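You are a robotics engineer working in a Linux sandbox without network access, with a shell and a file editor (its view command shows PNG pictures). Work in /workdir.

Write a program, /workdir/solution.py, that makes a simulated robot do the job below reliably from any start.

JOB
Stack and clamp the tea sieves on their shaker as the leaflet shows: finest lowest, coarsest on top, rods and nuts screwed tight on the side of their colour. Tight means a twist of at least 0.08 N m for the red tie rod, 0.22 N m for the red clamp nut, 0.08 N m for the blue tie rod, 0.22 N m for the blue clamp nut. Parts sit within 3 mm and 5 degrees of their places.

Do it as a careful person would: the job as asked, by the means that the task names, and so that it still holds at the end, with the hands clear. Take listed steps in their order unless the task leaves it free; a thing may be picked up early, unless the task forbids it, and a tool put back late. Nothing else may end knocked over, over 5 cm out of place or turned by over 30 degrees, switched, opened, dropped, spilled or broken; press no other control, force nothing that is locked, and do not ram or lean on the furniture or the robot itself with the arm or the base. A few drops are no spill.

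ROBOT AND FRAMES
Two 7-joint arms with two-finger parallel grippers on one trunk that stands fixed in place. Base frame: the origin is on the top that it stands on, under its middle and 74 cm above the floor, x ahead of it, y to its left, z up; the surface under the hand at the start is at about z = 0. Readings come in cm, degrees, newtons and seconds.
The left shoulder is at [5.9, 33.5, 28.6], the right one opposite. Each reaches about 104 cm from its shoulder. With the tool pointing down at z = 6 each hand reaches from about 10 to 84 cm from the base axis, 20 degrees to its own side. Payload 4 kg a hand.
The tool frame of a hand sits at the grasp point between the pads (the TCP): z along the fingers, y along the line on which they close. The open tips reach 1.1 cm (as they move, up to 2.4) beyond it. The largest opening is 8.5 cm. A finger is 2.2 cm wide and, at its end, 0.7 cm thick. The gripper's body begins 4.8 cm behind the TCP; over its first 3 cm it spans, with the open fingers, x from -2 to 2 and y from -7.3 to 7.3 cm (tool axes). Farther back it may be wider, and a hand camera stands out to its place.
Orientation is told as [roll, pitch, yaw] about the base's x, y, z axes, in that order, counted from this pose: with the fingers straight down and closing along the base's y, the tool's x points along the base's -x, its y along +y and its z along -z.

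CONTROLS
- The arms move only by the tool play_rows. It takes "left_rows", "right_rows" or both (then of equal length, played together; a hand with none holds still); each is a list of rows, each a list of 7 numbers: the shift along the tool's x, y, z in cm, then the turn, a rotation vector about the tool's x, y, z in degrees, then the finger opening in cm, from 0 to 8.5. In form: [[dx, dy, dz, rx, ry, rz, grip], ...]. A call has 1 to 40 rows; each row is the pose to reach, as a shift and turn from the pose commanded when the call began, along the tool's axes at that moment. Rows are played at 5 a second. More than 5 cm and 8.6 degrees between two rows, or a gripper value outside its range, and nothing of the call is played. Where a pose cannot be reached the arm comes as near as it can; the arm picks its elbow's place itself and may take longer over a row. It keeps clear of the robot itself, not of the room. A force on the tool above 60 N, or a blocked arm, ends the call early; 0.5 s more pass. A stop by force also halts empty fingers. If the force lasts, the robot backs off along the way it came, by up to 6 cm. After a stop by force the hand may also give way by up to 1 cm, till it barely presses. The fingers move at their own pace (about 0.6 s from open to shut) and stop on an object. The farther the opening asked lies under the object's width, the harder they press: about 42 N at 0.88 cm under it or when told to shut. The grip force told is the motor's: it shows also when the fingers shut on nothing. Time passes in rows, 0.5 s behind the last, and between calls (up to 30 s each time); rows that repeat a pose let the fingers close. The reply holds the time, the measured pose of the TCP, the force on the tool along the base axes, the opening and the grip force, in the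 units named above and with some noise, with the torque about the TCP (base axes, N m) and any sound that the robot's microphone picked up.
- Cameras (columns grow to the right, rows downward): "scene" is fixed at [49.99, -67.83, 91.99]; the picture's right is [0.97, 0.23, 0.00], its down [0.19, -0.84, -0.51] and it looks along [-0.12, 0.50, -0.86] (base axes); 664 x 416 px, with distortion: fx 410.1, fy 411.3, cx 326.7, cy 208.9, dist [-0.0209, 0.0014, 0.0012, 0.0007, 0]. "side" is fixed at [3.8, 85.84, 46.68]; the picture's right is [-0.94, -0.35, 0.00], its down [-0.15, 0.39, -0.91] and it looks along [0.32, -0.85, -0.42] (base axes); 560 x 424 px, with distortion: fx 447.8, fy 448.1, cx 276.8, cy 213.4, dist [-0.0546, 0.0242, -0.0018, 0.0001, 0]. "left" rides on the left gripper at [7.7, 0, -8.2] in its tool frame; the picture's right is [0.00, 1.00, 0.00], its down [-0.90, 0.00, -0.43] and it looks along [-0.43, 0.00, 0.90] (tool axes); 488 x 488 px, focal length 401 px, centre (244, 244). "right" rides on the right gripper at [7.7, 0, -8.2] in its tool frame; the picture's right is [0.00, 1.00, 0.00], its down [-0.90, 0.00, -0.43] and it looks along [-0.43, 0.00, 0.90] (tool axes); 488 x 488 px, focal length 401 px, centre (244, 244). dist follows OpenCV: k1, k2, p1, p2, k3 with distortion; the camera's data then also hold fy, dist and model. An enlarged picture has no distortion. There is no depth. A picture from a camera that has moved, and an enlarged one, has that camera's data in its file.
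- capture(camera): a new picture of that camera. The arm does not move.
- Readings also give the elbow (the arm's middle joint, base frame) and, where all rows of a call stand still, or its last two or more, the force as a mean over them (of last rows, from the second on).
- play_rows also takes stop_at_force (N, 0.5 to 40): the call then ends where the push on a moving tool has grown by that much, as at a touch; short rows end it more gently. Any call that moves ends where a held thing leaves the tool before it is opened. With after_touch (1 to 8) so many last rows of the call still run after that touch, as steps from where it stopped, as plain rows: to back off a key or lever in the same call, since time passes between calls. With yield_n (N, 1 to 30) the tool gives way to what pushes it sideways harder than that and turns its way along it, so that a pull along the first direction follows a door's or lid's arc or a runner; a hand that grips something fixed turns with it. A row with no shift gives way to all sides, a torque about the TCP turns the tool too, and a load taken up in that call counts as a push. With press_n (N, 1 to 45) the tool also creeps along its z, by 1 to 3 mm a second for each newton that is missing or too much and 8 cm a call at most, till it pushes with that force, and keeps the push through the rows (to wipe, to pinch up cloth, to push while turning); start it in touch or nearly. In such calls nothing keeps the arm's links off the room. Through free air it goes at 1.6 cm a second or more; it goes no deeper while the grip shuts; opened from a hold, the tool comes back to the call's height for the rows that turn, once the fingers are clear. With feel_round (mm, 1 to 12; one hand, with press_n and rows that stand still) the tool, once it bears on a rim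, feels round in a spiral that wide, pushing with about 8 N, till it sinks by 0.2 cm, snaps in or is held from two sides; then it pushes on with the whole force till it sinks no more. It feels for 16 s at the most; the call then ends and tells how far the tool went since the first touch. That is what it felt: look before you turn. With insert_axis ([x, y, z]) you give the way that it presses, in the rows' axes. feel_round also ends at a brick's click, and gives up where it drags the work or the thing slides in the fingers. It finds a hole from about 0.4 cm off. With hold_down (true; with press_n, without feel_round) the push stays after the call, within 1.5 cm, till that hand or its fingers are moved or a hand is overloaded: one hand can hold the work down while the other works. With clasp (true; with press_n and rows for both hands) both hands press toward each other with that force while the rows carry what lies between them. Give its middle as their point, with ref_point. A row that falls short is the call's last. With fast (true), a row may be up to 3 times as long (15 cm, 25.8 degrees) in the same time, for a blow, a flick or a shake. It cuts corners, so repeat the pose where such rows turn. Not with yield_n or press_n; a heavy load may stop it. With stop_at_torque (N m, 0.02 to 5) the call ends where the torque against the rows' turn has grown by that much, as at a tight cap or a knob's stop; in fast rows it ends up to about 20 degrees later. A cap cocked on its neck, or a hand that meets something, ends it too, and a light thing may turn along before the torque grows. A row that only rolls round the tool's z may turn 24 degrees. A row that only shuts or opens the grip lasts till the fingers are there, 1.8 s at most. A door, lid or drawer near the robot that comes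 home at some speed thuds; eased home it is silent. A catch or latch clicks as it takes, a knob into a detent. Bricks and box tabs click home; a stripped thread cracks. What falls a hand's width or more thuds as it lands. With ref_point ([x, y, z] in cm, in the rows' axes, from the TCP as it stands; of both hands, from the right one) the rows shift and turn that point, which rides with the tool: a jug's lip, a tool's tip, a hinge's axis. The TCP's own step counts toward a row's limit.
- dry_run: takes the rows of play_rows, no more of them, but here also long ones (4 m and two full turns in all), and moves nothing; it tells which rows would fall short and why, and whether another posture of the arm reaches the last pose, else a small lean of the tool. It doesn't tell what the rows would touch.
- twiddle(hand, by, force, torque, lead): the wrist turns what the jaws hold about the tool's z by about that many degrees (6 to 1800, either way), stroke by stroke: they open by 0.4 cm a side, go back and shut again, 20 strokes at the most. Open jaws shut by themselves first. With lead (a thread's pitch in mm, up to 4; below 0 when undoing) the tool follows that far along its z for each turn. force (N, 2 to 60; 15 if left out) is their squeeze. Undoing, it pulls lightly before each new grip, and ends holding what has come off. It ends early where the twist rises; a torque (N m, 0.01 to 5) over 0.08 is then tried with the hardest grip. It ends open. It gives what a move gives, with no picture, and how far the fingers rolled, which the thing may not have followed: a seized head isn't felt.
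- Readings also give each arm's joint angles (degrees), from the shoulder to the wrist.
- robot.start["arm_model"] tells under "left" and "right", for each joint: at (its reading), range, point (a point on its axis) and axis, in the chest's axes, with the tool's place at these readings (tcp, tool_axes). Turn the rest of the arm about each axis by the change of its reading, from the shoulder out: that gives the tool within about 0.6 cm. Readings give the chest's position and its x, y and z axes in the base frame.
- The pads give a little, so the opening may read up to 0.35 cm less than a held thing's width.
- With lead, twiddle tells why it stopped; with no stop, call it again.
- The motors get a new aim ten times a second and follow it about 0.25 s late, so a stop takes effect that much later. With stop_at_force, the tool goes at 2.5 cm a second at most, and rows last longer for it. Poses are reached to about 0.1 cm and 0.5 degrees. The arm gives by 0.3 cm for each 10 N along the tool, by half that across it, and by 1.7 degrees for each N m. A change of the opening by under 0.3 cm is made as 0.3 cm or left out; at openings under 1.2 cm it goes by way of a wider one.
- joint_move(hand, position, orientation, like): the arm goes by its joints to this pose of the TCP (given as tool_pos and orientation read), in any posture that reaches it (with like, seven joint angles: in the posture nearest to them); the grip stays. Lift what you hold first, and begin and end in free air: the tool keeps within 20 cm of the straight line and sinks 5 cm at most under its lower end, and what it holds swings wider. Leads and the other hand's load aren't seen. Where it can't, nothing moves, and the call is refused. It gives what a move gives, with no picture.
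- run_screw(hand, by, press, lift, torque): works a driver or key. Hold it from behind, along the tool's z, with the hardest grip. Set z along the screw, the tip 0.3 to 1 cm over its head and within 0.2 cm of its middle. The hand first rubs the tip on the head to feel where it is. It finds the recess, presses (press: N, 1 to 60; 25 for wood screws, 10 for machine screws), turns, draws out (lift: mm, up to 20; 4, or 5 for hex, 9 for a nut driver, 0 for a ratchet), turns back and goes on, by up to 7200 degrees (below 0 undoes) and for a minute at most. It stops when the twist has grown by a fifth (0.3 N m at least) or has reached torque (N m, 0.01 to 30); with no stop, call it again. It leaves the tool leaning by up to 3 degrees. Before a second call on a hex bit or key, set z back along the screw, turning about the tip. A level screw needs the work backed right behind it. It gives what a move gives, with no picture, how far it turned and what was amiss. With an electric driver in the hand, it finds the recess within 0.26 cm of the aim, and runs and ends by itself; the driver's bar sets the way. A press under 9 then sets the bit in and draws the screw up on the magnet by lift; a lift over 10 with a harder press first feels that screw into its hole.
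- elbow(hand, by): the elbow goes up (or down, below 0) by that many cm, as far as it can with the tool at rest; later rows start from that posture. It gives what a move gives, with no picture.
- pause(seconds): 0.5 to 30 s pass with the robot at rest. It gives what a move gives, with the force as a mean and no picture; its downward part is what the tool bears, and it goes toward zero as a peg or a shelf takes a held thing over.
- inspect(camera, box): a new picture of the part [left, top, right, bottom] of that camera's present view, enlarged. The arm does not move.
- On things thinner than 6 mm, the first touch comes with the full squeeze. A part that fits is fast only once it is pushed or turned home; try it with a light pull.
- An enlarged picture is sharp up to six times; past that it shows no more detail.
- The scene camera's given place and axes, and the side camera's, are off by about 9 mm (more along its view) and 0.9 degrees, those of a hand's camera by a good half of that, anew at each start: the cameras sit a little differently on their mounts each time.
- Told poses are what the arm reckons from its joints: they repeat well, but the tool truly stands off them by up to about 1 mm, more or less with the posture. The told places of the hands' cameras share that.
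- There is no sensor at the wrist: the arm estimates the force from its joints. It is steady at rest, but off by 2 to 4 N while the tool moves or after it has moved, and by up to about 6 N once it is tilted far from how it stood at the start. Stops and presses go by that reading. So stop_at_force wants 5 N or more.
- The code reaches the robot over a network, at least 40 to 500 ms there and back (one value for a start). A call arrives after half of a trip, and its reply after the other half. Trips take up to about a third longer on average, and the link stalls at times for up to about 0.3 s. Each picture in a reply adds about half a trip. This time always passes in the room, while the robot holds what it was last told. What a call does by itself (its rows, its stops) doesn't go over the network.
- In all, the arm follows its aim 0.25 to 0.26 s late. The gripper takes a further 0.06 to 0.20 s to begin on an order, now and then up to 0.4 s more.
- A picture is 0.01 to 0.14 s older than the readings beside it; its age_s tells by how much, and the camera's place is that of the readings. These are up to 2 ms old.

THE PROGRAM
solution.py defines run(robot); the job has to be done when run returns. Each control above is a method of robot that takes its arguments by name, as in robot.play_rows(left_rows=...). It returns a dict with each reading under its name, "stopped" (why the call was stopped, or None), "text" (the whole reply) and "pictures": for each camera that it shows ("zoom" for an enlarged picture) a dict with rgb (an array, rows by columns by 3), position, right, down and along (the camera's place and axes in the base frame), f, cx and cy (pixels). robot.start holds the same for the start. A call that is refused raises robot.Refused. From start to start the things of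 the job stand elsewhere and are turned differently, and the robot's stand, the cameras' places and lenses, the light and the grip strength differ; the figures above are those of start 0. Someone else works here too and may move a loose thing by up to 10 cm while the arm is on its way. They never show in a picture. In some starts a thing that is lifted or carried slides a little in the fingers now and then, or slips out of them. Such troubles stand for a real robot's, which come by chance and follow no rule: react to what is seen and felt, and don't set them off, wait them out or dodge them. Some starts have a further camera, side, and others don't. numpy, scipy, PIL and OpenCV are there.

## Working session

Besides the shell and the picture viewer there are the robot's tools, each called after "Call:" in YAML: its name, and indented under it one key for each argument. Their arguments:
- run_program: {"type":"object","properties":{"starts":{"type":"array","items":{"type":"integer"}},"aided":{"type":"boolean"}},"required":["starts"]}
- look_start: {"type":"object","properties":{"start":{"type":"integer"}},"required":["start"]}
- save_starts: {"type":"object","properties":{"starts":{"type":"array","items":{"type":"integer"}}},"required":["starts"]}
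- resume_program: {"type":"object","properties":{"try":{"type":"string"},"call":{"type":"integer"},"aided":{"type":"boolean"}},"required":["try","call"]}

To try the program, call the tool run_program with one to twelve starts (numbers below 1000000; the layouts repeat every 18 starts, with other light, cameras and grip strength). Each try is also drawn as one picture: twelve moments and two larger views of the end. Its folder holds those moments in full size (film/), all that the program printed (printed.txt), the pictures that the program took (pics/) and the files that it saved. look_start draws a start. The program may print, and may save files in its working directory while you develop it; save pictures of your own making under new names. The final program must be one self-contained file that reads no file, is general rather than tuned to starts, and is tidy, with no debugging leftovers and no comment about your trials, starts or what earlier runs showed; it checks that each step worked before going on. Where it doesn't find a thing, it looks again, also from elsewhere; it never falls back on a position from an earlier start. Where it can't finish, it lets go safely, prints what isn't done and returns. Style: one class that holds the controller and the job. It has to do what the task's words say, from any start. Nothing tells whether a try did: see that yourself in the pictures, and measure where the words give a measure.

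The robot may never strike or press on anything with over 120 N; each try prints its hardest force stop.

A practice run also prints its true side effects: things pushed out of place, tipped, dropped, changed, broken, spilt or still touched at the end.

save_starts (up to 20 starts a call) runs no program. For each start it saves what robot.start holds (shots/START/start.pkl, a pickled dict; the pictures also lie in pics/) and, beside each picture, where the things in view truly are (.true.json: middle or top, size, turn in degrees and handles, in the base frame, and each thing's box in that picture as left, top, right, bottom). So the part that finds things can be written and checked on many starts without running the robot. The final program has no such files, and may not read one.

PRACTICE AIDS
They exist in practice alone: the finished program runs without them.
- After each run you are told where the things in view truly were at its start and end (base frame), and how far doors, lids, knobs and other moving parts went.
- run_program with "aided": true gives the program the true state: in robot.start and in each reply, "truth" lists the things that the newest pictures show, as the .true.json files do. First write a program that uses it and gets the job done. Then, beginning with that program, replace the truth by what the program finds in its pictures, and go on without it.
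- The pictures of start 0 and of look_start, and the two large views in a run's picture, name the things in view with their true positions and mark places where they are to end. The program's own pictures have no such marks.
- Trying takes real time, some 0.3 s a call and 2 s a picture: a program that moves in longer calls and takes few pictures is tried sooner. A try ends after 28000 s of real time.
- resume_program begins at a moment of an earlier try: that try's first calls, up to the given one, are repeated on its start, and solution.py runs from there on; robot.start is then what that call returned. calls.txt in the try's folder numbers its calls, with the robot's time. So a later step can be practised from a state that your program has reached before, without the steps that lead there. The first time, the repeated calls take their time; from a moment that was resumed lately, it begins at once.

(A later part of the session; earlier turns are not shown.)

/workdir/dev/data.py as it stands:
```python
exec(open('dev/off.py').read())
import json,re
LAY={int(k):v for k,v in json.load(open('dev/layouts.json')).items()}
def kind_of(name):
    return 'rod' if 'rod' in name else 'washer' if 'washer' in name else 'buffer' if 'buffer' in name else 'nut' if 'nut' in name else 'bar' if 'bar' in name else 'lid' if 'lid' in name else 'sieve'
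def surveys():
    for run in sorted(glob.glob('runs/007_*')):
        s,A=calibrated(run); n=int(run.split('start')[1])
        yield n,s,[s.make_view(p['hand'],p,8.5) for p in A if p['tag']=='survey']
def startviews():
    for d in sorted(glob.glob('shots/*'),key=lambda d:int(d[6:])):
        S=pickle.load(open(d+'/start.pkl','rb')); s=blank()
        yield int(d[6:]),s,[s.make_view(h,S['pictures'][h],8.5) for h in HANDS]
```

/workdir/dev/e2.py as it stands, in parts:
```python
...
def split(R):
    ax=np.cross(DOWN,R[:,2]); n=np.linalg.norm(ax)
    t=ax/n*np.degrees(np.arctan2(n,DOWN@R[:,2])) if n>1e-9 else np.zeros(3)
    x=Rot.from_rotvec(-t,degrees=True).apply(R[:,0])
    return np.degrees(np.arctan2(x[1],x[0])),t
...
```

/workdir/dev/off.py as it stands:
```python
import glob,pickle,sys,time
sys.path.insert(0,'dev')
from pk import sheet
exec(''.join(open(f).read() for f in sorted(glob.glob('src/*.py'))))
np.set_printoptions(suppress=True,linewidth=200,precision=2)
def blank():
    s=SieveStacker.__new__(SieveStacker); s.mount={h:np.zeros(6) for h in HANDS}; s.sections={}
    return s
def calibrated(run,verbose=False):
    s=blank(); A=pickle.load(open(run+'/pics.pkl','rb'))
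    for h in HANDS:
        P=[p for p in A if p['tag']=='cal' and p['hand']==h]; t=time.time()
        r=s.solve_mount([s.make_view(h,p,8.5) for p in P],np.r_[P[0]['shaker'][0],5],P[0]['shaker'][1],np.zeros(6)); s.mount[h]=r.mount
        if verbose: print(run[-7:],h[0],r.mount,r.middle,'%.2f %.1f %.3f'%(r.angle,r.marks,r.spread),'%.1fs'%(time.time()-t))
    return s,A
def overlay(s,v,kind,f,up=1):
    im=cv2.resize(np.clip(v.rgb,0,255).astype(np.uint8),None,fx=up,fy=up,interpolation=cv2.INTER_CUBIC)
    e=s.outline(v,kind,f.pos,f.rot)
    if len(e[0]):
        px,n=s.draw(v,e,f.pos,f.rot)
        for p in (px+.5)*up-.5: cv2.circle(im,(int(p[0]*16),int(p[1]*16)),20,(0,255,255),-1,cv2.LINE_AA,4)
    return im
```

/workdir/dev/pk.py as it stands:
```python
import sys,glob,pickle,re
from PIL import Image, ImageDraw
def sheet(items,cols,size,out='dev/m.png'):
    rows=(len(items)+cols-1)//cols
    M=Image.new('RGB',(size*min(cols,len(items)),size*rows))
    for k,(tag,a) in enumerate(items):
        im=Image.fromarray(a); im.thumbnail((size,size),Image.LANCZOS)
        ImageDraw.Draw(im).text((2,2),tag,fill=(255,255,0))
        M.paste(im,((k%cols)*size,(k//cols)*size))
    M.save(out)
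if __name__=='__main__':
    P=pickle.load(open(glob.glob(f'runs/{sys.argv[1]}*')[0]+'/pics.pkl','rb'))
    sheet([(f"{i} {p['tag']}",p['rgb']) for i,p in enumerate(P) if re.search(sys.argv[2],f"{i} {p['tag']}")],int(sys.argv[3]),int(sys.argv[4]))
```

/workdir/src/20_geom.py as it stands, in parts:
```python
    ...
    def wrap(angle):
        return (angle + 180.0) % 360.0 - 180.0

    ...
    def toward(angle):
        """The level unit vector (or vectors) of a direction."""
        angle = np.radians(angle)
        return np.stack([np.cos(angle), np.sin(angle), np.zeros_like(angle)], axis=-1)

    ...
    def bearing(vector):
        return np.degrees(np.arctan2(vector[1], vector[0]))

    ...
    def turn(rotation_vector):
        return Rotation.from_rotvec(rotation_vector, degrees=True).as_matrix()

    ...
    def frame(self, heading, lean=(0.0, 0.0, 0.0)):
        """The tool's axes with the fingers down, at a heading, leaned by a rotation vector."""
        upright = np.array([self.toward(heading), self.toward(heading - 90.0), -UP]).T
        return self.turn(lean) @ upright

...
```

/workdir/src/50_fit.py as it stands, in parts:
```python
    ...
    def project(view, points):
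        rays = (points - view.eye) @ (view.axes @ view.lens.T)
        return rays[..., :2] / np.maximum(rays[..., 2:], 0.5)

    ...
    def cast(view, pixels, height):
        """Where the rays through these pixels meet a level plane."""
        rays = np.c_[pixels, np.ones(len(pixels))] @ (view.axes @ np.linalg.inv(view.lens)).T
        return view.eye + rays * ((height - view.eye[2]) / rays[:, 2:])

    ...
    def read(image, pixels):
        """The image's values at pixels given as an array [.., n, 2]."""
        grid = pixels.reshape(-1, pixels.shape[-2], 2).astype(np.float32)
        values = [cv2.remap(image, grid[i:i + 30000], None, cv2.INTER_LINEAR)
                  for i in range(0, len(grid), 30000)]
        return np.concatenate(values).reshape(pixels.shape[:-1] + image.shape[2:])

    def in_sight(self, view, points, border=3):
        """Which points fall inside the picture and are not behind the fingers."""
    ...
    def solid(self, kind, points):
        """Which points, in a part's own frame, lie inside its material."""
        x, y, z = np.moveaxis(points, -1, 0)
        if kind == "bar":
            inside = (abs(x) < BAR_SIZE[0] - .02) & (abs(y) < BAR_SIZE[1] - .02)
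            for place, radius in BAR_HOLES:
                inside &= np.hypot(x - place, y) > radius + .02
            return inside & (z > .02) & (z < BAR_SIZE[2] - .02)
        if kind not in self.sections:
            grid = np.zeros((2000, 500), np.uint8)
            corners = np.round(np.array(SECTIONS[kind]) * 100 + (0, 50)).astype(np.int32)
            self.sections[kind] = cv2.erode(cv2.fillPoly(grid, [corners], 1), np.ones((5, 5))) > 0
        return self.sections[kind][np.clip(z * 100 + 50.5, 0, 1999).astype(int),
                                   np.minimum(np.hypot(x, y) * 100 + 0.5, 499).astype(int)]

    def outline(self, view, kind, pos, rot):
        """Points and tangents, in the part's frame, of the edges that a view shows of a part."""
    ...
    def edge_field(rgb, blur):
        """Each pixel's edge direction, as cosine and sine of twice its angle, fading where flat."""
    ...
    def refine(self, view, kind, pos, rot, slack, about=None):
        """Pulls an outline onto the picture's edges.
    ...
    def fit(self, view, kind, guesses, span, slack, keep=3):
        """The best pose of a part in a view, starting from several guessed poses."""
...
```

View /workdir/dev/m.png

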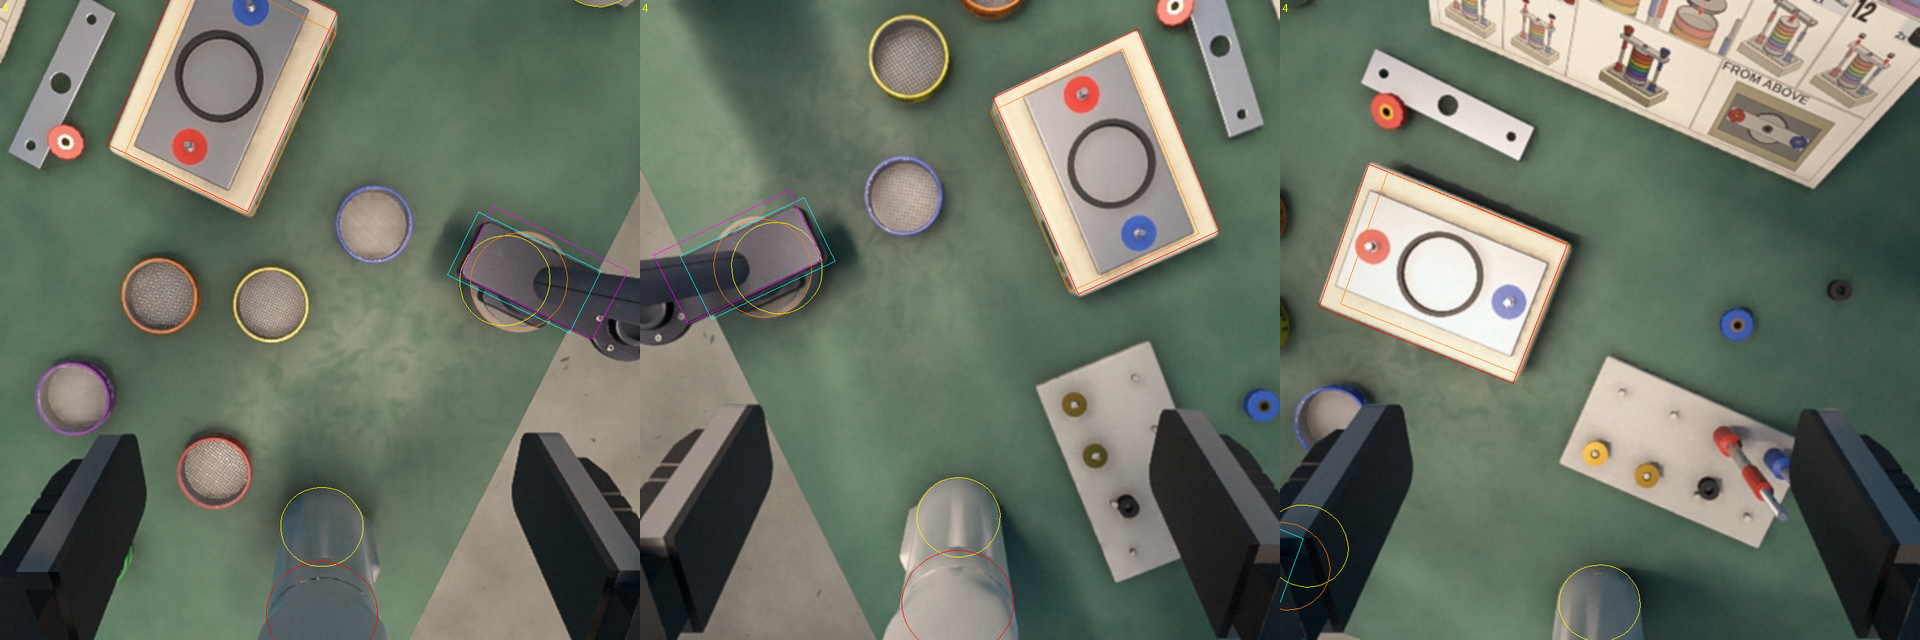

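```bash
cd /workdir; python3 - <<'E'
import pickle,numpy as np
for n in (0,3,7,12,19,22,36):
    S=pickle.load(open(f'shots/{n}/start.pkl','rb')); print(n,S['chest position'],S['arm_model']['left']['point'][0],S['arm_model']['right']['point'][0],S['left_tool_pos'],S['right_tool_pos'],S['left_orientation'])
E
cat > src/00_head.py <<'E'
"""Stack the tea sieves on their shaker and clamp them, in the order of the leaflet.

Lengths are in cm and angles in degrees. A part's pose is the middle of its underside (pos)
and its axes (rot). The heading of a hand is the direction in which its camera stands out.
"""
from collections import namedtuple
from types import SimpleNamespace as Bag

import cv2
import numpy as np
from scipy import ndimage
from scipy.optimize import least_squares, linear_sum_assignment
from scipy.spatial.transform import Rotation

UP = np.array([0.0, 0.0, 1.0])
LEVEL = np.eye(3)
HANDS = ("left", "right")
OUTWARD = {"left": 1, "right": -1}

# An upright obstacle: a rectangle of these half sides, widened by a radius, up to a height.
Block = namedtuple("Block", "x y angle long wide radius top")
TABLE = Block(30, 0, 0, 150, 150, 0, 0)
TRUNK = [Block(-3, 0, 0, 3, 0, 3.5, 99), Block(0, 0, 0, 0, 0, 5.3, 11), Block(2, 0, 0, 5, 2, 1, 14)]

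# The arm: upper arm, forearm, and wrist to TCP.
UPPER_ARM, FOREARM, HAND_LENGTH = 42.1, 31.4, 30.9
WIDE_OPEN = 8.5
# The hand without its fingers as balls (x, y, z, radius) in the tool frame.
HAND_BALLS = np.array(
    [(0, 0, z, 4.6) for z in (-12, -15, -18, -22, -27)] + [(0, 0, -8.3, 3.5), (-4.2, 0, -10, 2.0)]
    + [(8.2, 0, z, 1.7) for z in (-8.8, -10.5)]
    + [(x, y, -14.3, 1.3) for x in (5.2, 6.6) for y in (-3.6, -1.2, 1.2, 3.6)])
# The hand camera's nominal place and its right, down and viewing directions, in the tool frame.
EYE = np.array([7.7, 0.0, -8.17])
EYE_AXES = np.array([[0.0, 1.0, 0.0], [-0.9024, 0.0, -0.4309], [-0.4309, 0.0, 0.9024]]).T

# The shaker: its plate, a stud's distance from the middle, a colour mark, a fitted rod's tip.
PLATE_Z, STUD_REACH, MARK_RADIUS, TIP_Z = 5.0, 7.0, 1.68, 23.3
# The peg board: its pegs, and the height of the collars on which the washers wait.
PEGS = np.array([(along, across, 0) for along in (-9, -3, 3, 9) for across in (-3.5, 3.5)])
COLLAR = 0.8

# Half sections (radius, height) of round things.
SECTIONS = {
    "sieve": [(0, .72), (3.48, .72), (3.48, 2.38), (3.59, 2.5), (3.79, 2.5), (3.79, .6), (3.4, .6),
              (3.4, 0), (0, 0)],
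    "lid": [(0, 2.7), (.7, 2.7), (.89, 2.45), (.89, 1.0), (3.69, 1.0), (3.79, .85), (3.79, .6),
            (3.4, .6), (3.4, 0), (0, 0)],
    "buffer": [(.46, .1), (.46, 1.1), (.56, 1.2), (1.09, 1.2), (1.09, 0), (.56, 0)],
    "washer": [(.45, .06), (.45, .34), (.5, .4), (1.29, .4), (1.29, 0), (.5, 0)],
    "nut": [(.43, 0), (.43, 1.6), (.72, 1.6), (1.55, 1.6), (1.65, 1.47), (1.65, .5), (.72, .5),
            (.72, 0)],
    "rod": [(0, 18.3), (.31, 18.3), (.39, 18.15), (.39, 13.95), (.79, 13.95), (.79, 9.9), (.6, 9.9),
            (.6, 3.3), (1.18, 2.9), (1.18, 1.0), (.8, 1.0), (.8, 0), (0, 0)],
    "tip": [(0, 0), (.31, 0), (.39, -.15), (0, -.4)],
    "mark": [(0, 0), (MARK_RADIUS, 0), (0, -.1)],
}
# Flat things: half length, half width, thickness, and holes (place, radius).
SLABS = {
    "bar": (8.7, 1.8, 1.2, ((-STUD_REACH, .5), (0.0, 1.06), (STUD_REACH, .5))),
    "board": (11.7, 6.2, 1.0, ()),
}

# Each kind of part: its size, the ring (radius, height) that gives it away, its width between the
# fingers, the openings to take and to hold it, and the heights of the grip and the TCP on it.
Kind = namedtuple("Kind", "radius height ring width opening squeeze waist tcp")
KINDS = {
    "rod": Kind(1.2, 18.3, (1.18, 2.0), 1.6, 4.0, 0.6, 13.0, 14.3),
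    "sieve": Kind(3.8, 2.5, (3.72, 2.5), 7.55, 8.5, 6.8, 1.7, 2.35),
    "lid": Kind(3.8, 2.7, (3.72, 1.0), 1.8, 4.0, 1.0, 2.0, 3.7),
    "bar": Kind(1.8, 1.2, (1.06, 1.2), 3.6, 5.4, 2.7, 0.7, 2.5),
    "buffer": Kind(1.1, 1.2, (1.09, 1.0), 2.15, 3.6, 1.6, 0.75, 2.68),
    "washer": Kind(1.3, 0.4, (1.29, 0.4), 2.55, 4.0, 2.0, 0.2, 2.1),
    "nut": Kind(1.7, 1.6, (1.62, 1.3), 3.35, 4.8, 2.7, 1.0, 2.58),
}
# Hue of each colour, and how far it may stray.
HUES = {"red": (5, 9), "orange": (22, 9), "yellow": (52, 14), "green": (118, 28),
        "blue": (230, 16), "purple": (295, 22), "brass": (45, 25)}

# The leaflet's steps: name, kind, colour, side (1 red, -1 blue), the height of the underside where
# the part meets its guide, and where it comes to rest before any screwing.
LEAFLET = (
    [("red tie rod", "rod", "red", 1, 6.7, 5.8), ("blue tie rod", "rod", "blue", -1, 6.7, 5.8),
     ("receiver pan", "sieve", "steel", 0, 5.6, 5.0)]
    + [(f"{colour} sieve", "sieve", colour, 0, 7.5 + 1.9 * tier, 6.9 + 1.9 * tier)
       for tier, colour in enumerate(("purple", "blue", "green", "yellow", "orange", "red"))]
    + [("lid", "lid", "steel", 0, 18.9, 18.3), ("clamp bar", "bar", "steel", 0, TIP_Z, 19.3)]
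    + [(f"{kind} of the {rod} rod", kind, colour or rod, side, TIP_Z, rest)
       for kind, colour, rest in (("buffer", "black", 20.5), ("washer", "brass", 21.7),
                                  ("nut", None, 22.8))
       for rod, side in (("red", 1), ("blue", -1))])
# The threads: pitch in mm, and for each kind the twist asked for in N m and the turn until it bears.
PITCH = 1.25
THREADS = {"rod": Bag(twist=0.18, turn=2100), "nut": Bag(twist=0.36, turn=2000)}

# Pictures redrawn on a level plane have this many pixels to a cm.
PLAN_SCALE = 8
# The map of the table: its first corner, its size in cells, and a cell's side.
MAP_CORNER, MAP_SHAPE, CELL = np.array([-20.0, -105.0]), (220, 420), 0.5


class SieveStacker:
    """The controller of both arms, their sight and the job."""
E
python3 - <<'E'
t=open('/workdir/src/50_fit.py').read()
t=t.replace('''        if kind == "bar":
            inside = (abs(x) < BAR_SIZE[0] - .02) & (abs(y) < BAR_SIZE[1] - .02)
            for place, radius in BAR_HOLES:
                inside &= np.hypot(x - place, y) > radius + .02
            return inside & (z > .02) & (z < BAR_SIZE[2] - .02)
''','''        if kind in SLABS:
            long, wide, thick, holes = SLABS[kind]
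            inside = (abs(x) < long - .02) & (abs(y) < wide - .02) & (z > .02) & (z < thick - .02)
            for place, radius in holes:
                inside &= np.hypot(x - place, y) > radius + .02
            return inside
''')
t=t.replace('''        if kind == "bar":
            long, wide, thick = BAR_SIZE
            rings = [((place, 0, thick), radius) for place, radius in BAR_HOLES]
''','''        if kind in SLABS:
            long, wide, thick, holes = SLABS[kind]
            rings = [((place, 0, thick), radius) for place, radius in holes]
''')
open('/workdir/src/50_fit.py','w').write(t)
E
cat >> src/20_geom.py <<'E'

    @staticmethod
    def apart(a, b):
        """The level distance between places."""
        return np.linalg.norm(np.asarray(a)[..., :2] - np.asarray(b)[..., :2], axis=-1)

    @staticmethod
    def ramp(value, zero, one):
        return np.clip((value - zero) / (one - zero), 0.0, 1.0)

    @staticmethod
    def beside(points, blocks):
        """The level distance of each point from each block, below zero inside it."""
        x, y, angle, long, wide, radius, _ = np.array(blocks, float).T
        dx, dy = points[..., :1] - x, points[..., 1:2] - y
        cos, sin = np.cos(np.radians(angle)), np.sin(np.radians(angle))
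        along, across = abs(dx * cos + dy * sin) - long, abs(dy * cos - dx * sin) - wide
        return (np.hypot(np.maximum(along, 0), np.maximum(across, 0))
                + np.minimum(np.maximum(along, across), 0) - radius)

    def clearance(self, points, blocks):
        """The distance of each point from each block, below zero inside it."""
        side, above = self.beside(points, blocks), points[..., 2:] - [block.top for block in blocks]
        return (np.hypot(np.maximum(side, 0), np.maximum(above, 0))
                + np.minimum(np.maximum(side, above), 0))
E
cat > src/60_find.py <<'E'

    # ------------------------------------------------------------------ finding things

    @staticmethod
    def tint(rgb):
        """Colours as complex numbers: the angle is the hue and the length the saturation."""
        return rgb @ np.exp(2j * np.pi * np.arange(3) / 3) / (rgb.max(-1) + 12)

    def coloured(self, tint, colour, faint=0.2, full=0.35):
        """How well tints match a colour, from 0 to 1."""
        hue, spread = HUES[colour]
        stray = self.wrap(np.angle(tint, deg=True) - hue) / spread
        return self.ramp(abs(tint), faint, full) * np.exp(-0.5 * stray ** 2)

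    @staticmethod
    def bare_table(view):
        """Which pixels of a view show the green table top."""
        if not hasattr(view, "table"):
            red, green, blue = cv2.split(np.log(cv2.GaussianBlur(view.rgb, (0, 0), 1.2) + 8))
            greenness = green - 0.4 * red - 0.6 * blue
            likely = (green > red + 0.1) & (green > blue) & (green < blue + 0.4)
            usual = np.median(greenness[likely]) if likely.any() else 1.0
            view.table = np.float32((greenness > 0.5 * usual) & (greenness < 1.9 * usual)
                                    & (green > red + 0.02) & (green > blue - 0.08))
        return view.table

    def flatten(self, view, ground, height):
        """A view redrawn to scale on a level plane at a height, as far as it lies over a block."""
        middle = self.cast(view, [np.array(view.rgb.shape[1::-1]) / 2], height)[0]
        distance = np.linalg.norm(middle - view.eye)
        extent = np.hypot(ground.long, ground.wide) + ground.radius + 9
        low = np.maximum(middle[:2] - 0.85 * distance, np.array(ground[:2]) - extent)
        high = np.minimum(middle[:2] + 0.85 * distance, np.array(ground[:2]) + extent)
        if min(high - low) < 4 or view.eye[2] < height + 5 or distance > 120:
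            return None
        to_rays = np.c_[LEVEL[:, :2] / PLAN_SCALE, np.r_[low, height] - view.eye]
        blur = max(0.2, 0.4 * view.lens[0, 0] / distance / PLAN_SCALE)
        rgb = cv2.warpPerspective(
            cv2.GaussianBlur(view.rgb, (0, 0), blur), view.lens @ view.axes.T @ to_rays,
            tuple(int(side) for side in (high - low) * PLAN_SCALE),
            flags=cv2.INTER_LINEAR | cv2.WARP_INVERSE_MAP)
        return Bag(rgb=rgb, low=low, edges=self.edge_field(rgb, 0.9))

    @staticmethod
    def rings(plan, radius):
        """For each pixel of a plan, how well a circle of this radius round it lies on edges."""
        reach = int(radius * PLAN_SCALE) + 3
        y, x = np.mgrid[-reach:reach + 1, -reach:reach + 1]
        band = np.exp(-0.5 * ((np.hypot(x, y) - radius * PLAN_SCALE) / 0.7) ** 2)
        band, twice = band / band.sum(), 2 * np.arctan2(y, x)
        return (cv2.filter2D(plan.edges[..., 0], -1, band * np.cos(twice))
                + cv2.filter2D(plan.edges[..., 1], -1, band * np.sin(twice)))

    @staticmethod
    def peaks(plan, scores, least, height):
        """The places of a plan's best local maxima, given at a height."""
        scores = np.float32(scores)
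        rows, columns = np.nonzero((scores == cv2.dilate(scores, np.ones((17, 17)))) & (scores > least))
        best = np.argsort(-scores[rows, columns])[:14]
        return [np.r_[plan.low + np.r_[columns[i], rows[i]] / PLAN_SCALE, height] for i in best]

    def find_shaker(self, views):
        """The shaker's middle and the direction of its red stud: a ring between two colour marks."""
        best = Bag(score=0.1, middle=None, angle=None)
        angles = np.arange(0.0, 360.0, 2.0)
        marks = STUD_REACH * self.toward(angles)[:, None] + 1.25 * self.toward(angles[::12])
        for view in views:
            plan = self.flatten(view, TABLE, PLATE_Z + 0.5)
            scores = np.minimum(self.rings(plan, 4.3), self.rings(plan, 3.7))
            for middle in self.peaks(plan, scores, 0.25, PLATE_Z):
                tints = self.tint(self.read(view.rgb, self.project(view, middle + marks)))
                score = (self.coloured(tints, "red", 0.05, 0.3).mean(1)
                         * np.roll(self.coloured(tints, "blue", 0.05, 0.3).mean(1), len(angles) // 2))
                if score.max() > best.score:
                    best = Bag(score=score.max(), middle=middle, angle=angles[score.argmax()])
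        return best.middle, best.angle

    @staticmethod
    def map_cells(height):
        cells = np.moveaxis(np.indices(MAP_SHAPE), 0, -1) * CELL + MAP_CORNER
        return np.dstack([cells, np.full(MAP_SHAPE, height)])

    def table_map(self, views, height):
        """The cells of the map through which, at a height, some view sees the bare table."""
        cells = self.map_cells(height)
        return np.max([self.read(self.bare_table(view), self.project(view, cells))
                       for view in views], axis=0) > 0.5

    def find_board(self, views):
        """The peg board's pose: a slab of its size with the bare table round it."""
        long, wide, thick, _ = SLABS["board"]
        bare = np.float32(self.table_map(views, thick))
        cells = self.map_cells(0.0)
        patch = np.moveaxis(np.indices((65, 65)) - 32, 0, -1) * CELL
        away = self.beside(cells, [self.shaker])[..., 0] > wide - 1
        guesses = []
        for angle in range(0, 180, 3):
            edge = self.beside(patch, [Block(0, 0, angle, long, wide, 0, 0)])[..., 0]
            outside, inside = (edge > 0.2) & (edge < 1.7), (edge < 0) * np.exp(edge / 2)
            scores = cv2.filter2D(bare, -1, outside / outside.sum() - inside / inside.sum()) * away
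            guesses.append((scores.max(), angle, cells.reshape(-1, 3)[scores.argmax()]))
        score, angle, pos = max(guesses)
        if score < 0.55:
            return None
        rot = self.turn(angle * UP)
        view = max(views, key=lambda view: len(self.outline(view, "board", pos, rot)[0]))
        return self.fit(view, "board", [(pos, rot)], 0.5, (.5, .5, .02, .01, .01, 3))

    def map_clutter(self, views):
        """Notes how far each cell is from whatever is neither bare table nor a known thing."""
        strange = ~self.table_map(views, 0.0)
        strange[strange] = self.beside(self.map_cells(0.0)[strange], self.obstacles()).min(-1) > 2.5
        strange = ndimage.binary_opening(strange, np.ones((5, 5)))
        self.rooms = CELL * (ndimage.distance_transform_edt(~strange)
                             - ndimage.distance_transform_edt(strange))

    def room(self, points):
        """The level distance of points from the clutter and from the table's edges."""
        cells = np.clip(np.round((points[..., :2] - MAP_CORNER) / CELL), 0, np.subtract(MAP_SHAPE, 1))
        return self.rooms[cells[..., 0].astype(int), cells[..., 1].astype(int)]

    def suspects(self, view, kind, ground):
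        """Poses at which a view hints at a part of this kind lying on a block."""
        base = ground.top + (COLLAR if kind == "washer" and ground is self.board else 0)
        radius, height = KINDS[kind].ring
        plan = self.flatten(view, ground, base + height)
        if plan is None:
            return []
        if kind in ("rod", "nut"):
            cells = np.dstack(np.indices(plan.rgb.shape[:2])[::-1]) / PLAN_SCALE + plan.low
            sleeves = self.project(view, np.dstack([cells, np.full(cells.shape[:2], base + 12)]))
            places, tints = [], self.tint(plan.rgb)
            for colour in ("red", "blue"):
                paint = self.coloured(tints, colour)
                scores = cv2.GaussianBlur(paint, (0, 0), 0.65 * radius * PLAN_SCALE)
                if kind == "rod":
                    sleeve = self.read(self.coloured(self.tint(view.rgb), colour), sleeves)
                    scores = np.sqrt(scores * cv2.GaussianBlur(sleeve, (0, 0), 0.5 * PLAN_SCALE))
                places += self.peaks(plan, scores - cv2.blur(paint, (65, 65)), 0.25, base)
        else:
            places = self.peaks(plan, self.rings(plan, radius), 0.3, base)
        places = [place for place in places if self.beside(place, [ground])[0] < 0]
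        if kind != "bar":
            return [(place, LEVEL) for place in places]
        holes, angles, poses = self.rings(plan, 0.5), np.arange(0.0, 360.0), []
        for place in places:
            ends = ((place + STUD_REACH * self.toward(angles))[:, :2] - plan.low) * PLAN_SCALE
            scores = self.read(holes, ends).reshape(2, -1).sum(0)
            if scores.max() > 0.5:
                poses.append((place, self.turn(angles[scores.argmax()] * UP)))
        return poses

    def circle(self, pose, radius, height):
        """Points of a circle round a part's axis."""
        return pose.pos + (radius * self.toward(np.arange(0.0, 360.0, 10.0)) + height * UP) @ pose.rot.T

    def exposed(self, view, kind, pose):
        """The share of a part's telltale ring that nothing fixed hides from a view."""
        ring = self.circle(pose, *KINDS[kind].ring)[::3]
        rays = ring + np.linspace(0.05, 0.9, 25)[:, None, None] ** 2 * (view.eye - ring)
        clear = self.clearance(rays, self.fixtures()).min((0, 2)) > 0
        return np.mean(clear & self.in_sight(view, ring))

    def resemblance(self, view, kind, pose):
        """How well the colours at a pose suit a part of this kind, for each colour that it comes in."""
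        def zone(radius, height):
            points = self.circle(pose, radius, height)
            seen = self.in_sight(view, points)
            rgb = self.read(view.rgb, self.project(view, points[seen] if seen.any() else points))
            tints = self.tint(rgb)
            return np.median(tints.real) + 1j * np.median(tints.imag), rgb.mean(1) + 5

        if kind in ("sieve", "lid"):
            rim, (inside, shine) = zone(3.69, 2.5)[0], zone(2.2, 1.0)
            knob = self.ramp(np.median(zone(0.4, 2.7)[1]) / np.percentile(shine, 75), 0.8, 0.55)
            steel = self.ramp(abs(inside), 0.55, 0.4)
            if kind == "lid":
                return {"steel": steel * knob}
            painted = self.ramp(abs(rim - inside), 0.07, 0.17)
            scores = {colour: steel * painted * self.coloured(rim, colour, 0.08, 0.2)
                      for colour in HUES if colour != "brass"}
            return {**scores, "steel": (steel - max(scores.values())) * (1 - 0.7 * knob)}
        if kind == "rod":
            sleeve, foot = zone(0.6, 13.0)[0], zone(1.0, 2.5)[0]
            return {colour: self.coloured(sleeve, colour) * self.coloured(foot, colour, 0.1, 0.25)
                    for colour in ("red", "blue")}
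        if kind == "nut":
            top, shine = zone(1.15, 1.6)
            hole = min(zone(radius, 1.6)[1].min() for radius in (0.1, 0.4, 0.7)) / np.median(shine)
            return {colour: self.coloured(top, colour) * self.ramp(hole, 0.9, 0.4)
                    for colour in ("red", "blue")}
        if kind == "washer":
            top, shine = zone(0.9, 0.4)
            return {"brass": max(self.coloured(top, "brass"), self.ramp(np.median(shine), 215, 245))}
        if kind == "buffer":
            top, shine = zone(0.82, 1.2)
            dark = np.median(shine) / np.percentile(zone(2.2, 0.0)[1], 75)
            return {"black": self.ramp(abs(top), 0.28, 0.15) * self.ramp(dark, 1.15, 0.85)}
        return {"steel": self.ramp(abs(zone(1.45, 1.2)[0]), 0.55, 0.4)}

    def spot(self, view, kinds):
        """Everything in a view that may be a loose part of these kinds, with a score up to 1."""
        sightings = []
        for ground in self.grounds():
            for kind in kinds:
                for pos, rot in self.suspects(view, kind, ground):
                    pose, credit = Bag(pos=pos, rot=rot), 1.0
                    if ground is TABLE:
                        around = self.project(view, self.circle(pose, KINDS[kind].radius + 1.2, 0.5))
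                        credit = self.ramp(self.read(self.bare_table(view), around).mean(), 0.1, 0.3)
                    elif ground is not self.board and KINDS[kind].radius < 2:
                        axes = [self.axis(HANDS[0], side) for side in (-1, 0, 1)]
                        credit = self.apart(axes, pos).min() > 1.5
                    if (self.clearance(pos + 0.6 * UP, self.grounds()).min() < 0
                            or credit * max(self.resemblance(view, kind, pose).values()) < 0.1
                            or self.exposed(view, kind, pose) < 0.55):
                        continue
                    pose = self.refine(view, kind, pos, rot, (1, 1, .2, 1, 1, 3 if kind == "bar" else .01))
                    credit *= self.ramp(pose.share, *((0.0, 0.5) if kind == "nut" else (0.25, 0.65)))
                    sightings += [Bag(kind=kind, colour=colour, score=credit * score, ground=ground.top,
                                      pos=pose.pos, rot=pose.rot)
                                  for colour, score in self.resemblance(view, kind, pose).items()
                                  if credit * score > 0.1]
        return sightings

    def take_stock(self, views):
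        """Renews what is known of the loose parts, as far as these views show the table."""
        def same(a, b):
            return (a.kind, a.colour) == (b.kind, b.colour) and self.apart(a.pos, b.pos) < 1.5

        def witnesses(thing):
            return sum(self.exposed(view, thing.kind, thing) == 1
                       and self.apart(thing.pos, view.eye) < view.eye[2] - thing.pos[2]
                       and self.in_sight(view, thing.pos + KINDS[thing.kind].waist * UP)
                       for view in views)

        kinds = sorted({part.kind for part in self.loose()})
        sightings = [sighting for view in views for sighting in self.spot(view, kinds)]
        things = []
        for best in sorted(sightings, key=lambda sighting: -sighting.score):
            if not any(same(best, thing) for thing in things):
                scores = [other.score for other in sightings if same(best, other)]
                thing = Bag(**vars(best))
                thing.score = sum(scores) / (max(len(scores), witnesses(best)) + 0.2)
                things.append(thing)
        self.things = things + [old for old in self.things if old.kind in kinds and not witnesses(old)
                                and not any(same(old, new) and new.score > old.score for new in things)]
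        self.assign()

    def assign(self):
        """Gives each loose part the sighting that suits it best; one place serves one part only."""
        parts, places = self.loose(), []
        scores, choices = np.zeros((len(parts), len(self.things) + len(parts))), {}
        for thing in sorted(self.things, key=lambda thing: -thing.score):
            place = next((i for i, pos in enumerate(places) if self.apart(pos, thing.pos) < 1.5), None)
            if place is None:
                place = len(places)
                places.append(thing.pos)
            for row, part in enumerate(parts):
                if ((part.kind, part.colour) == (thing.kind, thing.colour) and thing.score > 0.2
                        and (row, place) not in choices):
                    choices[row, place] = thing
                    moved = self.apart(part.seen.pos, thing.pos) if part.seen else np.inf
                    scores[row, place] = thing.score + 0.1 * np.exp(-moved / 15)
        for row, place in zip(*linear_sum_assignment(-scores)):
            parts[row].seen = choices.get((row, place))

    # ------------------------------------------------------------------ what is known of the table

    def loose(self):
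        return [part for part in self.parts if not part.placed and part is not self.load]

    def axis(self, hand, side):
        """The shaker's middle (side 0) or one of its studs, as this hand has measured it."""
        middle, angle = self.plate[hand]
        return middle + side * STUD_REACH * self.toward(angle)

    def seat(self, hand, part):
        """The pose at which a part is to come to rest."""
        return Bag(pos=np.r_[self.axis(hand, part.side)[:2], part.rest],
                   rot=self.turn(self.plate[hand][1] * UP))

    def bulk(self, kind, pose):
        """A part as blocks."""
        size = KINDS[kind]
        if kind == "rod":
            return [Block(*pose.pos[:2], 0, 0, 0, radius, pose.pos[2] + height)
                    for radius, height in ((1.2, 3.3), (0.8, 14.0), (0.4, size.height))]
        middle = pose.pos + size.height / 2 * pose.rot[:, 2]
        top = middle[2] + size.height / 2 + size.radius * np.hypot(*pose.rot[:2, 2])
        if kind == "bar":
            return [Block(*middle[:2], self.bearing(pose.rot[:, 0]), *SLABS["bar"][:2], 0, top)]
        return [Block(*middle[:2], 0, 0, 0, size.radius, top)]

    def grounds(self):
        """The surfaces on which a loose part may lie."""
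        tops = [self.bulk(part.kind, part.seen)[0] for part in self.parts
                if part.placed and part.kind == "bar"]
        return [block for block in (TABLE, self.board, self.shaker) if block] + tops

    def fixtures(self):
        """The robot's own mounts, the shaker, the board and the parts that are in place."""
        blocks = TRUNK + [Block(*self.shoulder[hand][:2], 0, 0, 0, 5.2, 99) for hand in HANDS]
        blocks += [block for block in (self.board, self.shaker) if block]
        return blocks + [block for part in self.parts if part.placed
                         for block in self.bulk(part.kind, part.seen)]

    def obstacles(self, but=None):
        """Every known thing as blocks, leaving out one loose part."""
        return self.fixtures() + self.pegs + [
            block for part in self.loose() if part.seen and part is not but
            for block in self.bulk(part.kind, part.seen)]

    def learn_table(self, views):
        """Finds the board, the loose parts and the clutter in the views of a survey."""
        board = self.find_board(views)
        if board:
            long, wide, thick, _ = SLABS["board"]
            self.board = Block(*board.pos[:2], self.bearing(board.rot[:, 0]), long, wide, 0, thick)
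            self.pegs = [Block(*peg[:2], 0, 0, 0, 0.4, thick + 1.2)
                         for peg in board.pos + PEGS @ board.rot.T]
        self.take_stock(views)
        self.map_clutter(views)
E
cat > src/10_init.py <<'E'

    def __init__(self, robot):
        self.robot = robot
        self.state = robot.start
        chest = np.array(robot.start["chest position"], float)
        self.shoulder = {hand: chest + np.r_[robot.start["arm_model"][hand]["point"][0][:2], 0]
                         for hand in HANDS}
        self.grip = {hand: WIDE_OPEN for hand in HANDS}
        self.parked = {hand: False for hand in HANDS}
        self.bias = {hand: np.zeros(3) for hand in HANDS}
        self.mount = {hand: np.zeros(6) for hand in HANDS}
        self.sections = {}
        self.plate = {}
        self.shaker = self.board = None
        self.pegs = []
        self.rooms = np.full(MAP_SHAPE, 99.0)
        self.things = []
        self.parts = [Bag(name=name, kind=kind, colour=colour, side=side, entry=entry, rest=rest,
                          seen=None, placed=False, turned=0.0, tight=kind not in THREADS)
                      for name, kind, colour, side, entry, rest in LEAFLET]
        self.load = None
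E
python3 - <<'E'
t=open('/workdir/dev/off.py').read()
t=t.replace("""    s=SieveStacker.__new__(SieveStacker); s.mount={h:np.zeros(6) for h in HANDS}; s.sections={}
""","""    s=SieveStacker(Bag(start=START0))
""").replace("def blank","START0=pickle.load(open('shots/0/start.pkl','rb'))\ndef blank").replace("s.mount[h]=r.mount\n","s.mount[h]=r.mount; s.plate[h]=(r.middle,r.angle); s.shaker=Block(*r.middle[:2],r.angle,10.2,7.4,0,5)\n")
open('/workdir/dev/off.py','w').write(t)
E
cat > dev/t.py <<'E'
exec(open('dev/data.py').read())
ims=[]
for n,s,V in surveys():
    t=time.time(); print('==',n,s.find_shaker(V),'%.1fs'%(time.time()-t)); t=time.time(); s.learn_table(V); print(np.array(s.board),s.find_board(V).share,'%.1fs'%(time.time()-t))
    o=[]
    for p in s.parts:
        T=[t for t in LAY[n] if kind_of(t['name'])==p.kind and (p.kind not in('sieve','nut','rod') or p.colour in t['name'])]
        e=min([s.apart(t['centre'],p.seen.pos) for t in T]+[99]) if p.seen else -1
        o.append(f"{p.colour[:3]}{p.kind[:3]}:{p.seen.score if p.seen else 0:.2f}"+(f"(!{e:.1f})" if not 0<=e<.3 else ''))
    print(' '.join(o))
    print('  false:',' '.join(f"{t.colour[:3]}{t.kind[:3]}:{t.score:.2f}@{t.pos.round(0)}" for t in s.things if t.score>.15 and not any(t is p.seen for p in s.parts) and not (t.colour in('red','orange') and t.kind=='sieve')))
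    ims.append(np.clip(128+s.rooms*8+40*np.sign(s.rooms),0,255).astype(np.uint8)[::-1,::-1])
cv2.imwrite('dev/m.png',np.vstack([np.hstack(ims[:3]),np.hstack(ims[3:])]))
E
python3 dev/t.py
```

```text
0 [-0.0, -0.01, 28.58] [6.0, 33.0, -12.83] [6.0, -33.0, -12.83] [42.1, 18.56, 29.59] [43.97, -13.43, 31.25] [0.0, 0.0, 0.0]
3 [-0.01, 0.01, 28.56] [6.0, 33.0, -12.83] [6.0, -33.0, -12.83] [48.36, 24.73, 26.33] [42.77, -16.89, 35.91] [0.0, 0.0, 0.0]
7 [-0.0, 0.01, 28.59] [6.0, 33.0, -12.83] [6.0, -33.0, -12.83] [42.39, 50.8, 33.93] [37.46, 3.36, 30.48] [0.0, -0.1, 0.0]
12 [-0.0, -0.0, 28.58] [6.0, 33.0, -12.83] [6.0, -33.0, -12.83] [44.0, 13.39, 34.56] [47.31, -26.73, 25.63] [0.0, 0.0, 0.0]
19 [0.0, -0.01, 28.58] [6.0, 33.0, -12.83] [6.0, -33.0, -12.83] [41.33, 47.04, 36.17] [37.17, 6.14, 30.26] [-0.1, 0.1, 0.1]
22 [-0.0, -0.01, 28.6] [6.0, 33.0, -12.83] [6.0, -33.0, -12.83] [41.56, 19.6, 33.64] [42.81, -16.86, 26.22] [0.0, -0.1, 0.0]
36 [0.03, -0.01, 28.6] [6.0, 33.0, -12.83] [6.0, -33.0, -12.83] [38.9, 24.37, 31.06] [36.72, -8.21, 35.05] [-0.2, 0.1, 0.0]
== 0 (array([34.53, -5.28,  5.  ]), np.float64(92.0)) 0.9s
[ 29.91 -33.12  83.7   11.7    6.2    0.     1.  ] 0.7244919 12.9s
redrod:0.56 blurod:0.69 stesie:0.79 pursie:0.50 blusie:0.63 gresie:0.55(!0.3) yelsie:0.78 orasie:0.85 redsie:0.53 stelid:0.91 stebar:0.76 blabuf:0.80 blabuf:0.77 brawas:0.89 brawas:0.75 rednut:0.89 blunut:0.62(!99.0)
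  false: stelid:0.31@[12. 14.  0.] blunut:0.32@[ 35. -11.   5.] stesie:0.47@[35. -5.  5.] blabuf:0.19@[ 33. -44.   1.] blunut:0.24@[ 31. -43.   1.] rednut:0.22@[71. 41. -0.]
== 1 (array([34.68, 14.69,  5.  ]), np.float64(90.0)) 0.8s
[ 28.97 -14.37  91.56  11.7    6.2    0.     1.  ] 0.6459428 13.0s
redrod:0.91 blurod:0.60 stesie:0.91 pursie:0.69 blusie:0.87 gresie:0.90 yelsie:0.95 orasie:0.92 redsie:0.79 stelid:0.91 stebar:0.94 blabuf:0.92 blabuf:0.59 brawas:0.80 brawas:0.63 rednut:0.92 blunut:0.63(!99.0)
  false: blabuf:0.29@[ 47. -14.  -0.] stesie:0.46@[34. 15.  5.] stesie:0.37@[62. 23.  0.] stelid:0.36@[62. 23.  0.] brawas:0.25@[ 71. -45.   0.] stelid:0.24@[60. -4.  0.] stesie:0.21@[ 70. -38.  -0.] stesie:0.21@[ 72. -36.   0.] blabuf:0.17@[ 70. -45.   0.] stelid:0.17@[ 70. -38.  -0.] brawas:0.17@[35. -1.  0.] brawas:0.17@[ 32. -17.   2.]
== 13 (array([ 34.63, -25.25,   5.  ]), np.float64(90.0)) 0.9s
[ 35.   -50.53  95.33  11.7    6.2    0.     1.  ] 0.702663 12.5s
redrod:0.80 blurod:0.76 stesie:0.74 pursie:0.60 blusie:0.73 gresie:0.64 yelsie:0.88 orasie:0.76 redsie:0.62 stelid:0.91 stebar:0.91 blabuf:0.91 blabuf:0.80 brawas:0.89 brawas:0.74 rednut:0.90 blunut:0.82(!99.0)
  false: rednut:0.63@[ 39. -54.   1.] stesie:0.41@[ 61. -25.   0.] stesie:0.44@[ 34. -25.   5.] stelid:0.39@[ 35. -26.   5.] stesie:0.39@[ 61. -18.  -0.] rednut:0.36@[71. 22. -0.] stesie:0.35@[ 35. -26.   5.] blabuf:0.31@[ 21. -70.  -0.] brawas:0.18@[ 39. -54.   2.]
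== 4 (array([34.54, -5.38,  5.  ]), np.float64(92.0)) 0.9s
[ 26.13 -35.13  87.99  11.7    6.2    0.     1.  ] 0.44979182 12.7s
redrod:0.90 blurod:0.63 stesie:0.83 pursie:0.68 blusie:0.74 gresie:0.65 yelsie:0.93 orasie:0.87 redsie:0.89 stelid:0.91 stebar:0.95 blabuf:0.91 blabuf:0.92 brawas:0.95 brawas:0.87 rednut:0.77 blunut:0.89(!99.0)
  false: blabuf:0.44@[ 30. -45.   1.] stesie:0.26@[27. 45.  0.] stesie:0.41@[35. -5.  5.] rednut:0.18@[ 29. -38.   1.] stesie:0.17@[15.  1.  0.] brawas:0.18@[ 29. -38.   2.] brawas:0.15@[47.  7.  0.]
== 7 (array([34.24, 24.87,  5.  ]), np.float64(90.0)) 0.9s
[30.8  -2.75 92.5  11.7   6.2   0.    1.  ] 0.66523904 12.3s
redrod:0.74 blurod:0.53 stesie:0.91 pursie:0.78 blusie:0.73 gresie:0.84 yelsie:0.89 orasie:0.94 redsie:0.73 stelid:0.83 stebar:0.80 blabuf:0.78 blabuf:0.70 brawas:0.90 brawas:0.63 rednut:0.90 blunut:0.63(!99.0)
  false: stelid:0.31@[35. 25.  5.] stesie:0.35@[35. 25.  5.] blabuf:0.18@[ 35. -12.   1.] blunut:0.22@[ 35. -12.   1.] stesie:0.16@[61. 39. -0.] brawas:0.20@[ 70. -27.   0.] stesie:0.18@[ 72. -33.  -0.]
== 8 (array([ 29.56, -20.29,   5.  ]), np.float64(90.0)) 0.8s
[ 34.74 -45.27  94.6   11.7    6.2    0.     1.  ] 0.515638 12.2s
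redrod:0.91 blurod:0.74 stesie:0.88 pursie:0.69 blusie:0.81 gresie:0.65 yelsie:0.84 orasie:0.38(!99.0) redsie:0.65 stelid:0.94 stebar:0.91 blabuf:0.84 blabuf:0.91 brawas:0.85 brawas:0.90 rednut:0.86 blunut:0.88
  false: blunut:0.35@[ 39. -54.   1.] yelsie:0.45@[ 15. -24.   0.] stesie:0.50@[ 29. -20.   5.] stesie:0.36@[ 15. -24.   0.] rednut:0.19@[ 44. -45.   0.] rednut:0.29@[66. 27.  0.] rednut:0.17@[ 39. -48.   1.] blabuf:0.20@[ 14. -56.  -0.] stesie:0.30@[45.  4.  0.] blabuf:0.23@[60. -3.  0.] brawas:0.16@[ 38. -48.   2.] brawas:0.18@[  7. -11.   0.]
```

```bash
cd /workdir; python3 - <<'E'
t=open('/workdir/src/60_find.py').read()
a=t.index('    def map_clutter'); b=t.index('    def room(')
t=t[:a]+'''    def map_clutter(self, known, least):
        """Notes each cell's distance from all that is not bare table, not known and not smaller."""
        strange = ~self.bare
        strange[strange] = self.beside(self.map_cells(0.0)[strange], known).min(-1) > 2.5
        cores = CELL * ndimage.distance_transform_edt(strange) > least
        self.rooms = CELL * (ndimage.distance_transform_edt(~cores)
                             - ndimage.distance_transform_edt(cores)) - least

'''+t[b:]
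t=t.replace('''        self.take_stock(views)
        self.map_clutter(views)
''','''        self.bare |= self.table_map(views, 0.0)
        self.map_clutter(self.fixtures(), 5.0)
        self.take_stock(views)
        self.map_clutter(self.obstacles(), 1.0)
''')
t=t.replace('''0.1, 0.3)
                    elif ground is not self.board and KINDS[kind].radius < 2:''','''0.1, 0.3)
                        credit *= self.room(pos) > 0
                    elif ground is not self.board:''')
open('/workdir/src/60_find.py','w').write(t)
t=open('/workdir/src/10_init.py').read()
t=t.replace("        self.rooms =","        self.bare = np.zeros(MAP_SHAPE, bool)\n        self.rooms =")
open('/workdir/src/10_init.py','w').write(t)
E
cat >> dev/t.py <<'E'
v=V[7]; b=s.find_board(V); im=overlay(s,v,'board',b); im2=overlay(s,V[5],'board',b)
for pg in s.pegs: cv2.circle(im2,tuple(s.project(V[5],np.array([pg.x,pg.y,1.8])).round().astype(int)),1,(255,0,0),-1)
M=cv2.imread('dev/m.png'); M=np.vstack([M,cv2.resize(np.hstack([im,im2])[...,::-1],(1260,630))]); cv2.imwrite('dev/m.png',M)
E
python3 dev/t.py | grep false
```

```text
  false: stelid:0.31@[12. 14.  0.] blunut:0.32@[ 35. -11.   5.] blabuf:0.19@[ 33. -44.   1.] blunut:0.24@[ 31. -43.   1.]
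  false: blabuf:0.29@[ 47. -14.  -0.] stesie:0.37@[62. 23.  0.] stelid:0.36@[62. 23.  0.] brawas:0.25@[ 71. -45.   0.] stesie:0.21@[ 70. -38.  -0.] stesie:0.21@[ 72. -36.   0.] blabuf:0.17@[ 70. -45.   0.] stelid:0.17@[ 70. -38.  -0.] brawas:0.17@[35. -1.  0.] brawas:0.17@[ 32. -17.   2.]
  false: rednut:0.63@[ 39. -54.   1.] stesie:0.41@[ 61. -25.   0.] stesie:0.39@[ 61. -18.  -0.] blabuf:0.31@[ 21. -70.  -0.] brawas:0.18@[ 39. -54.   2.]
  false: blabuf:0.44@[ 30. -45.   1.] stesie:0.26@[27. 45.  0.] rednut:0.18@[ 29. -38.   1.] stesie:0.17@[15.  1.  0.] brawas:0.18@[ 29. -38.   2.] brawas:0.15@[47.  7.  0.]
  false: blabuf:0.18@[ 35. -12.   1.] blunut:0.22@[ 35. -12.   1.] stesie:0.16@[61. 39. -0.] brawas:0.20@[ 70. -27.   0.] stesie:0.18@[ 72. -33.  -0.]
  false: blunut:0.35@[ 39. -54.   1.] yelsie:0.45@[ 15. -24.   0.] stesie:0.36@[ 15. -24.   0.] rednut:0.19@[ 44. -45.   0.] rednut:0.29@[66. 27.  0.] rednut:0.17@[ 39. -48.   1.] blabuf:0.20@[ 14. -56.  -0.] stesie:0.30@[45.  4.  0.] blabuf:0.23@[60. -3.  0.] brawas:0.16@[ 38. -48.   2.] brawas:0.18@[  7. -11.   0.]
```

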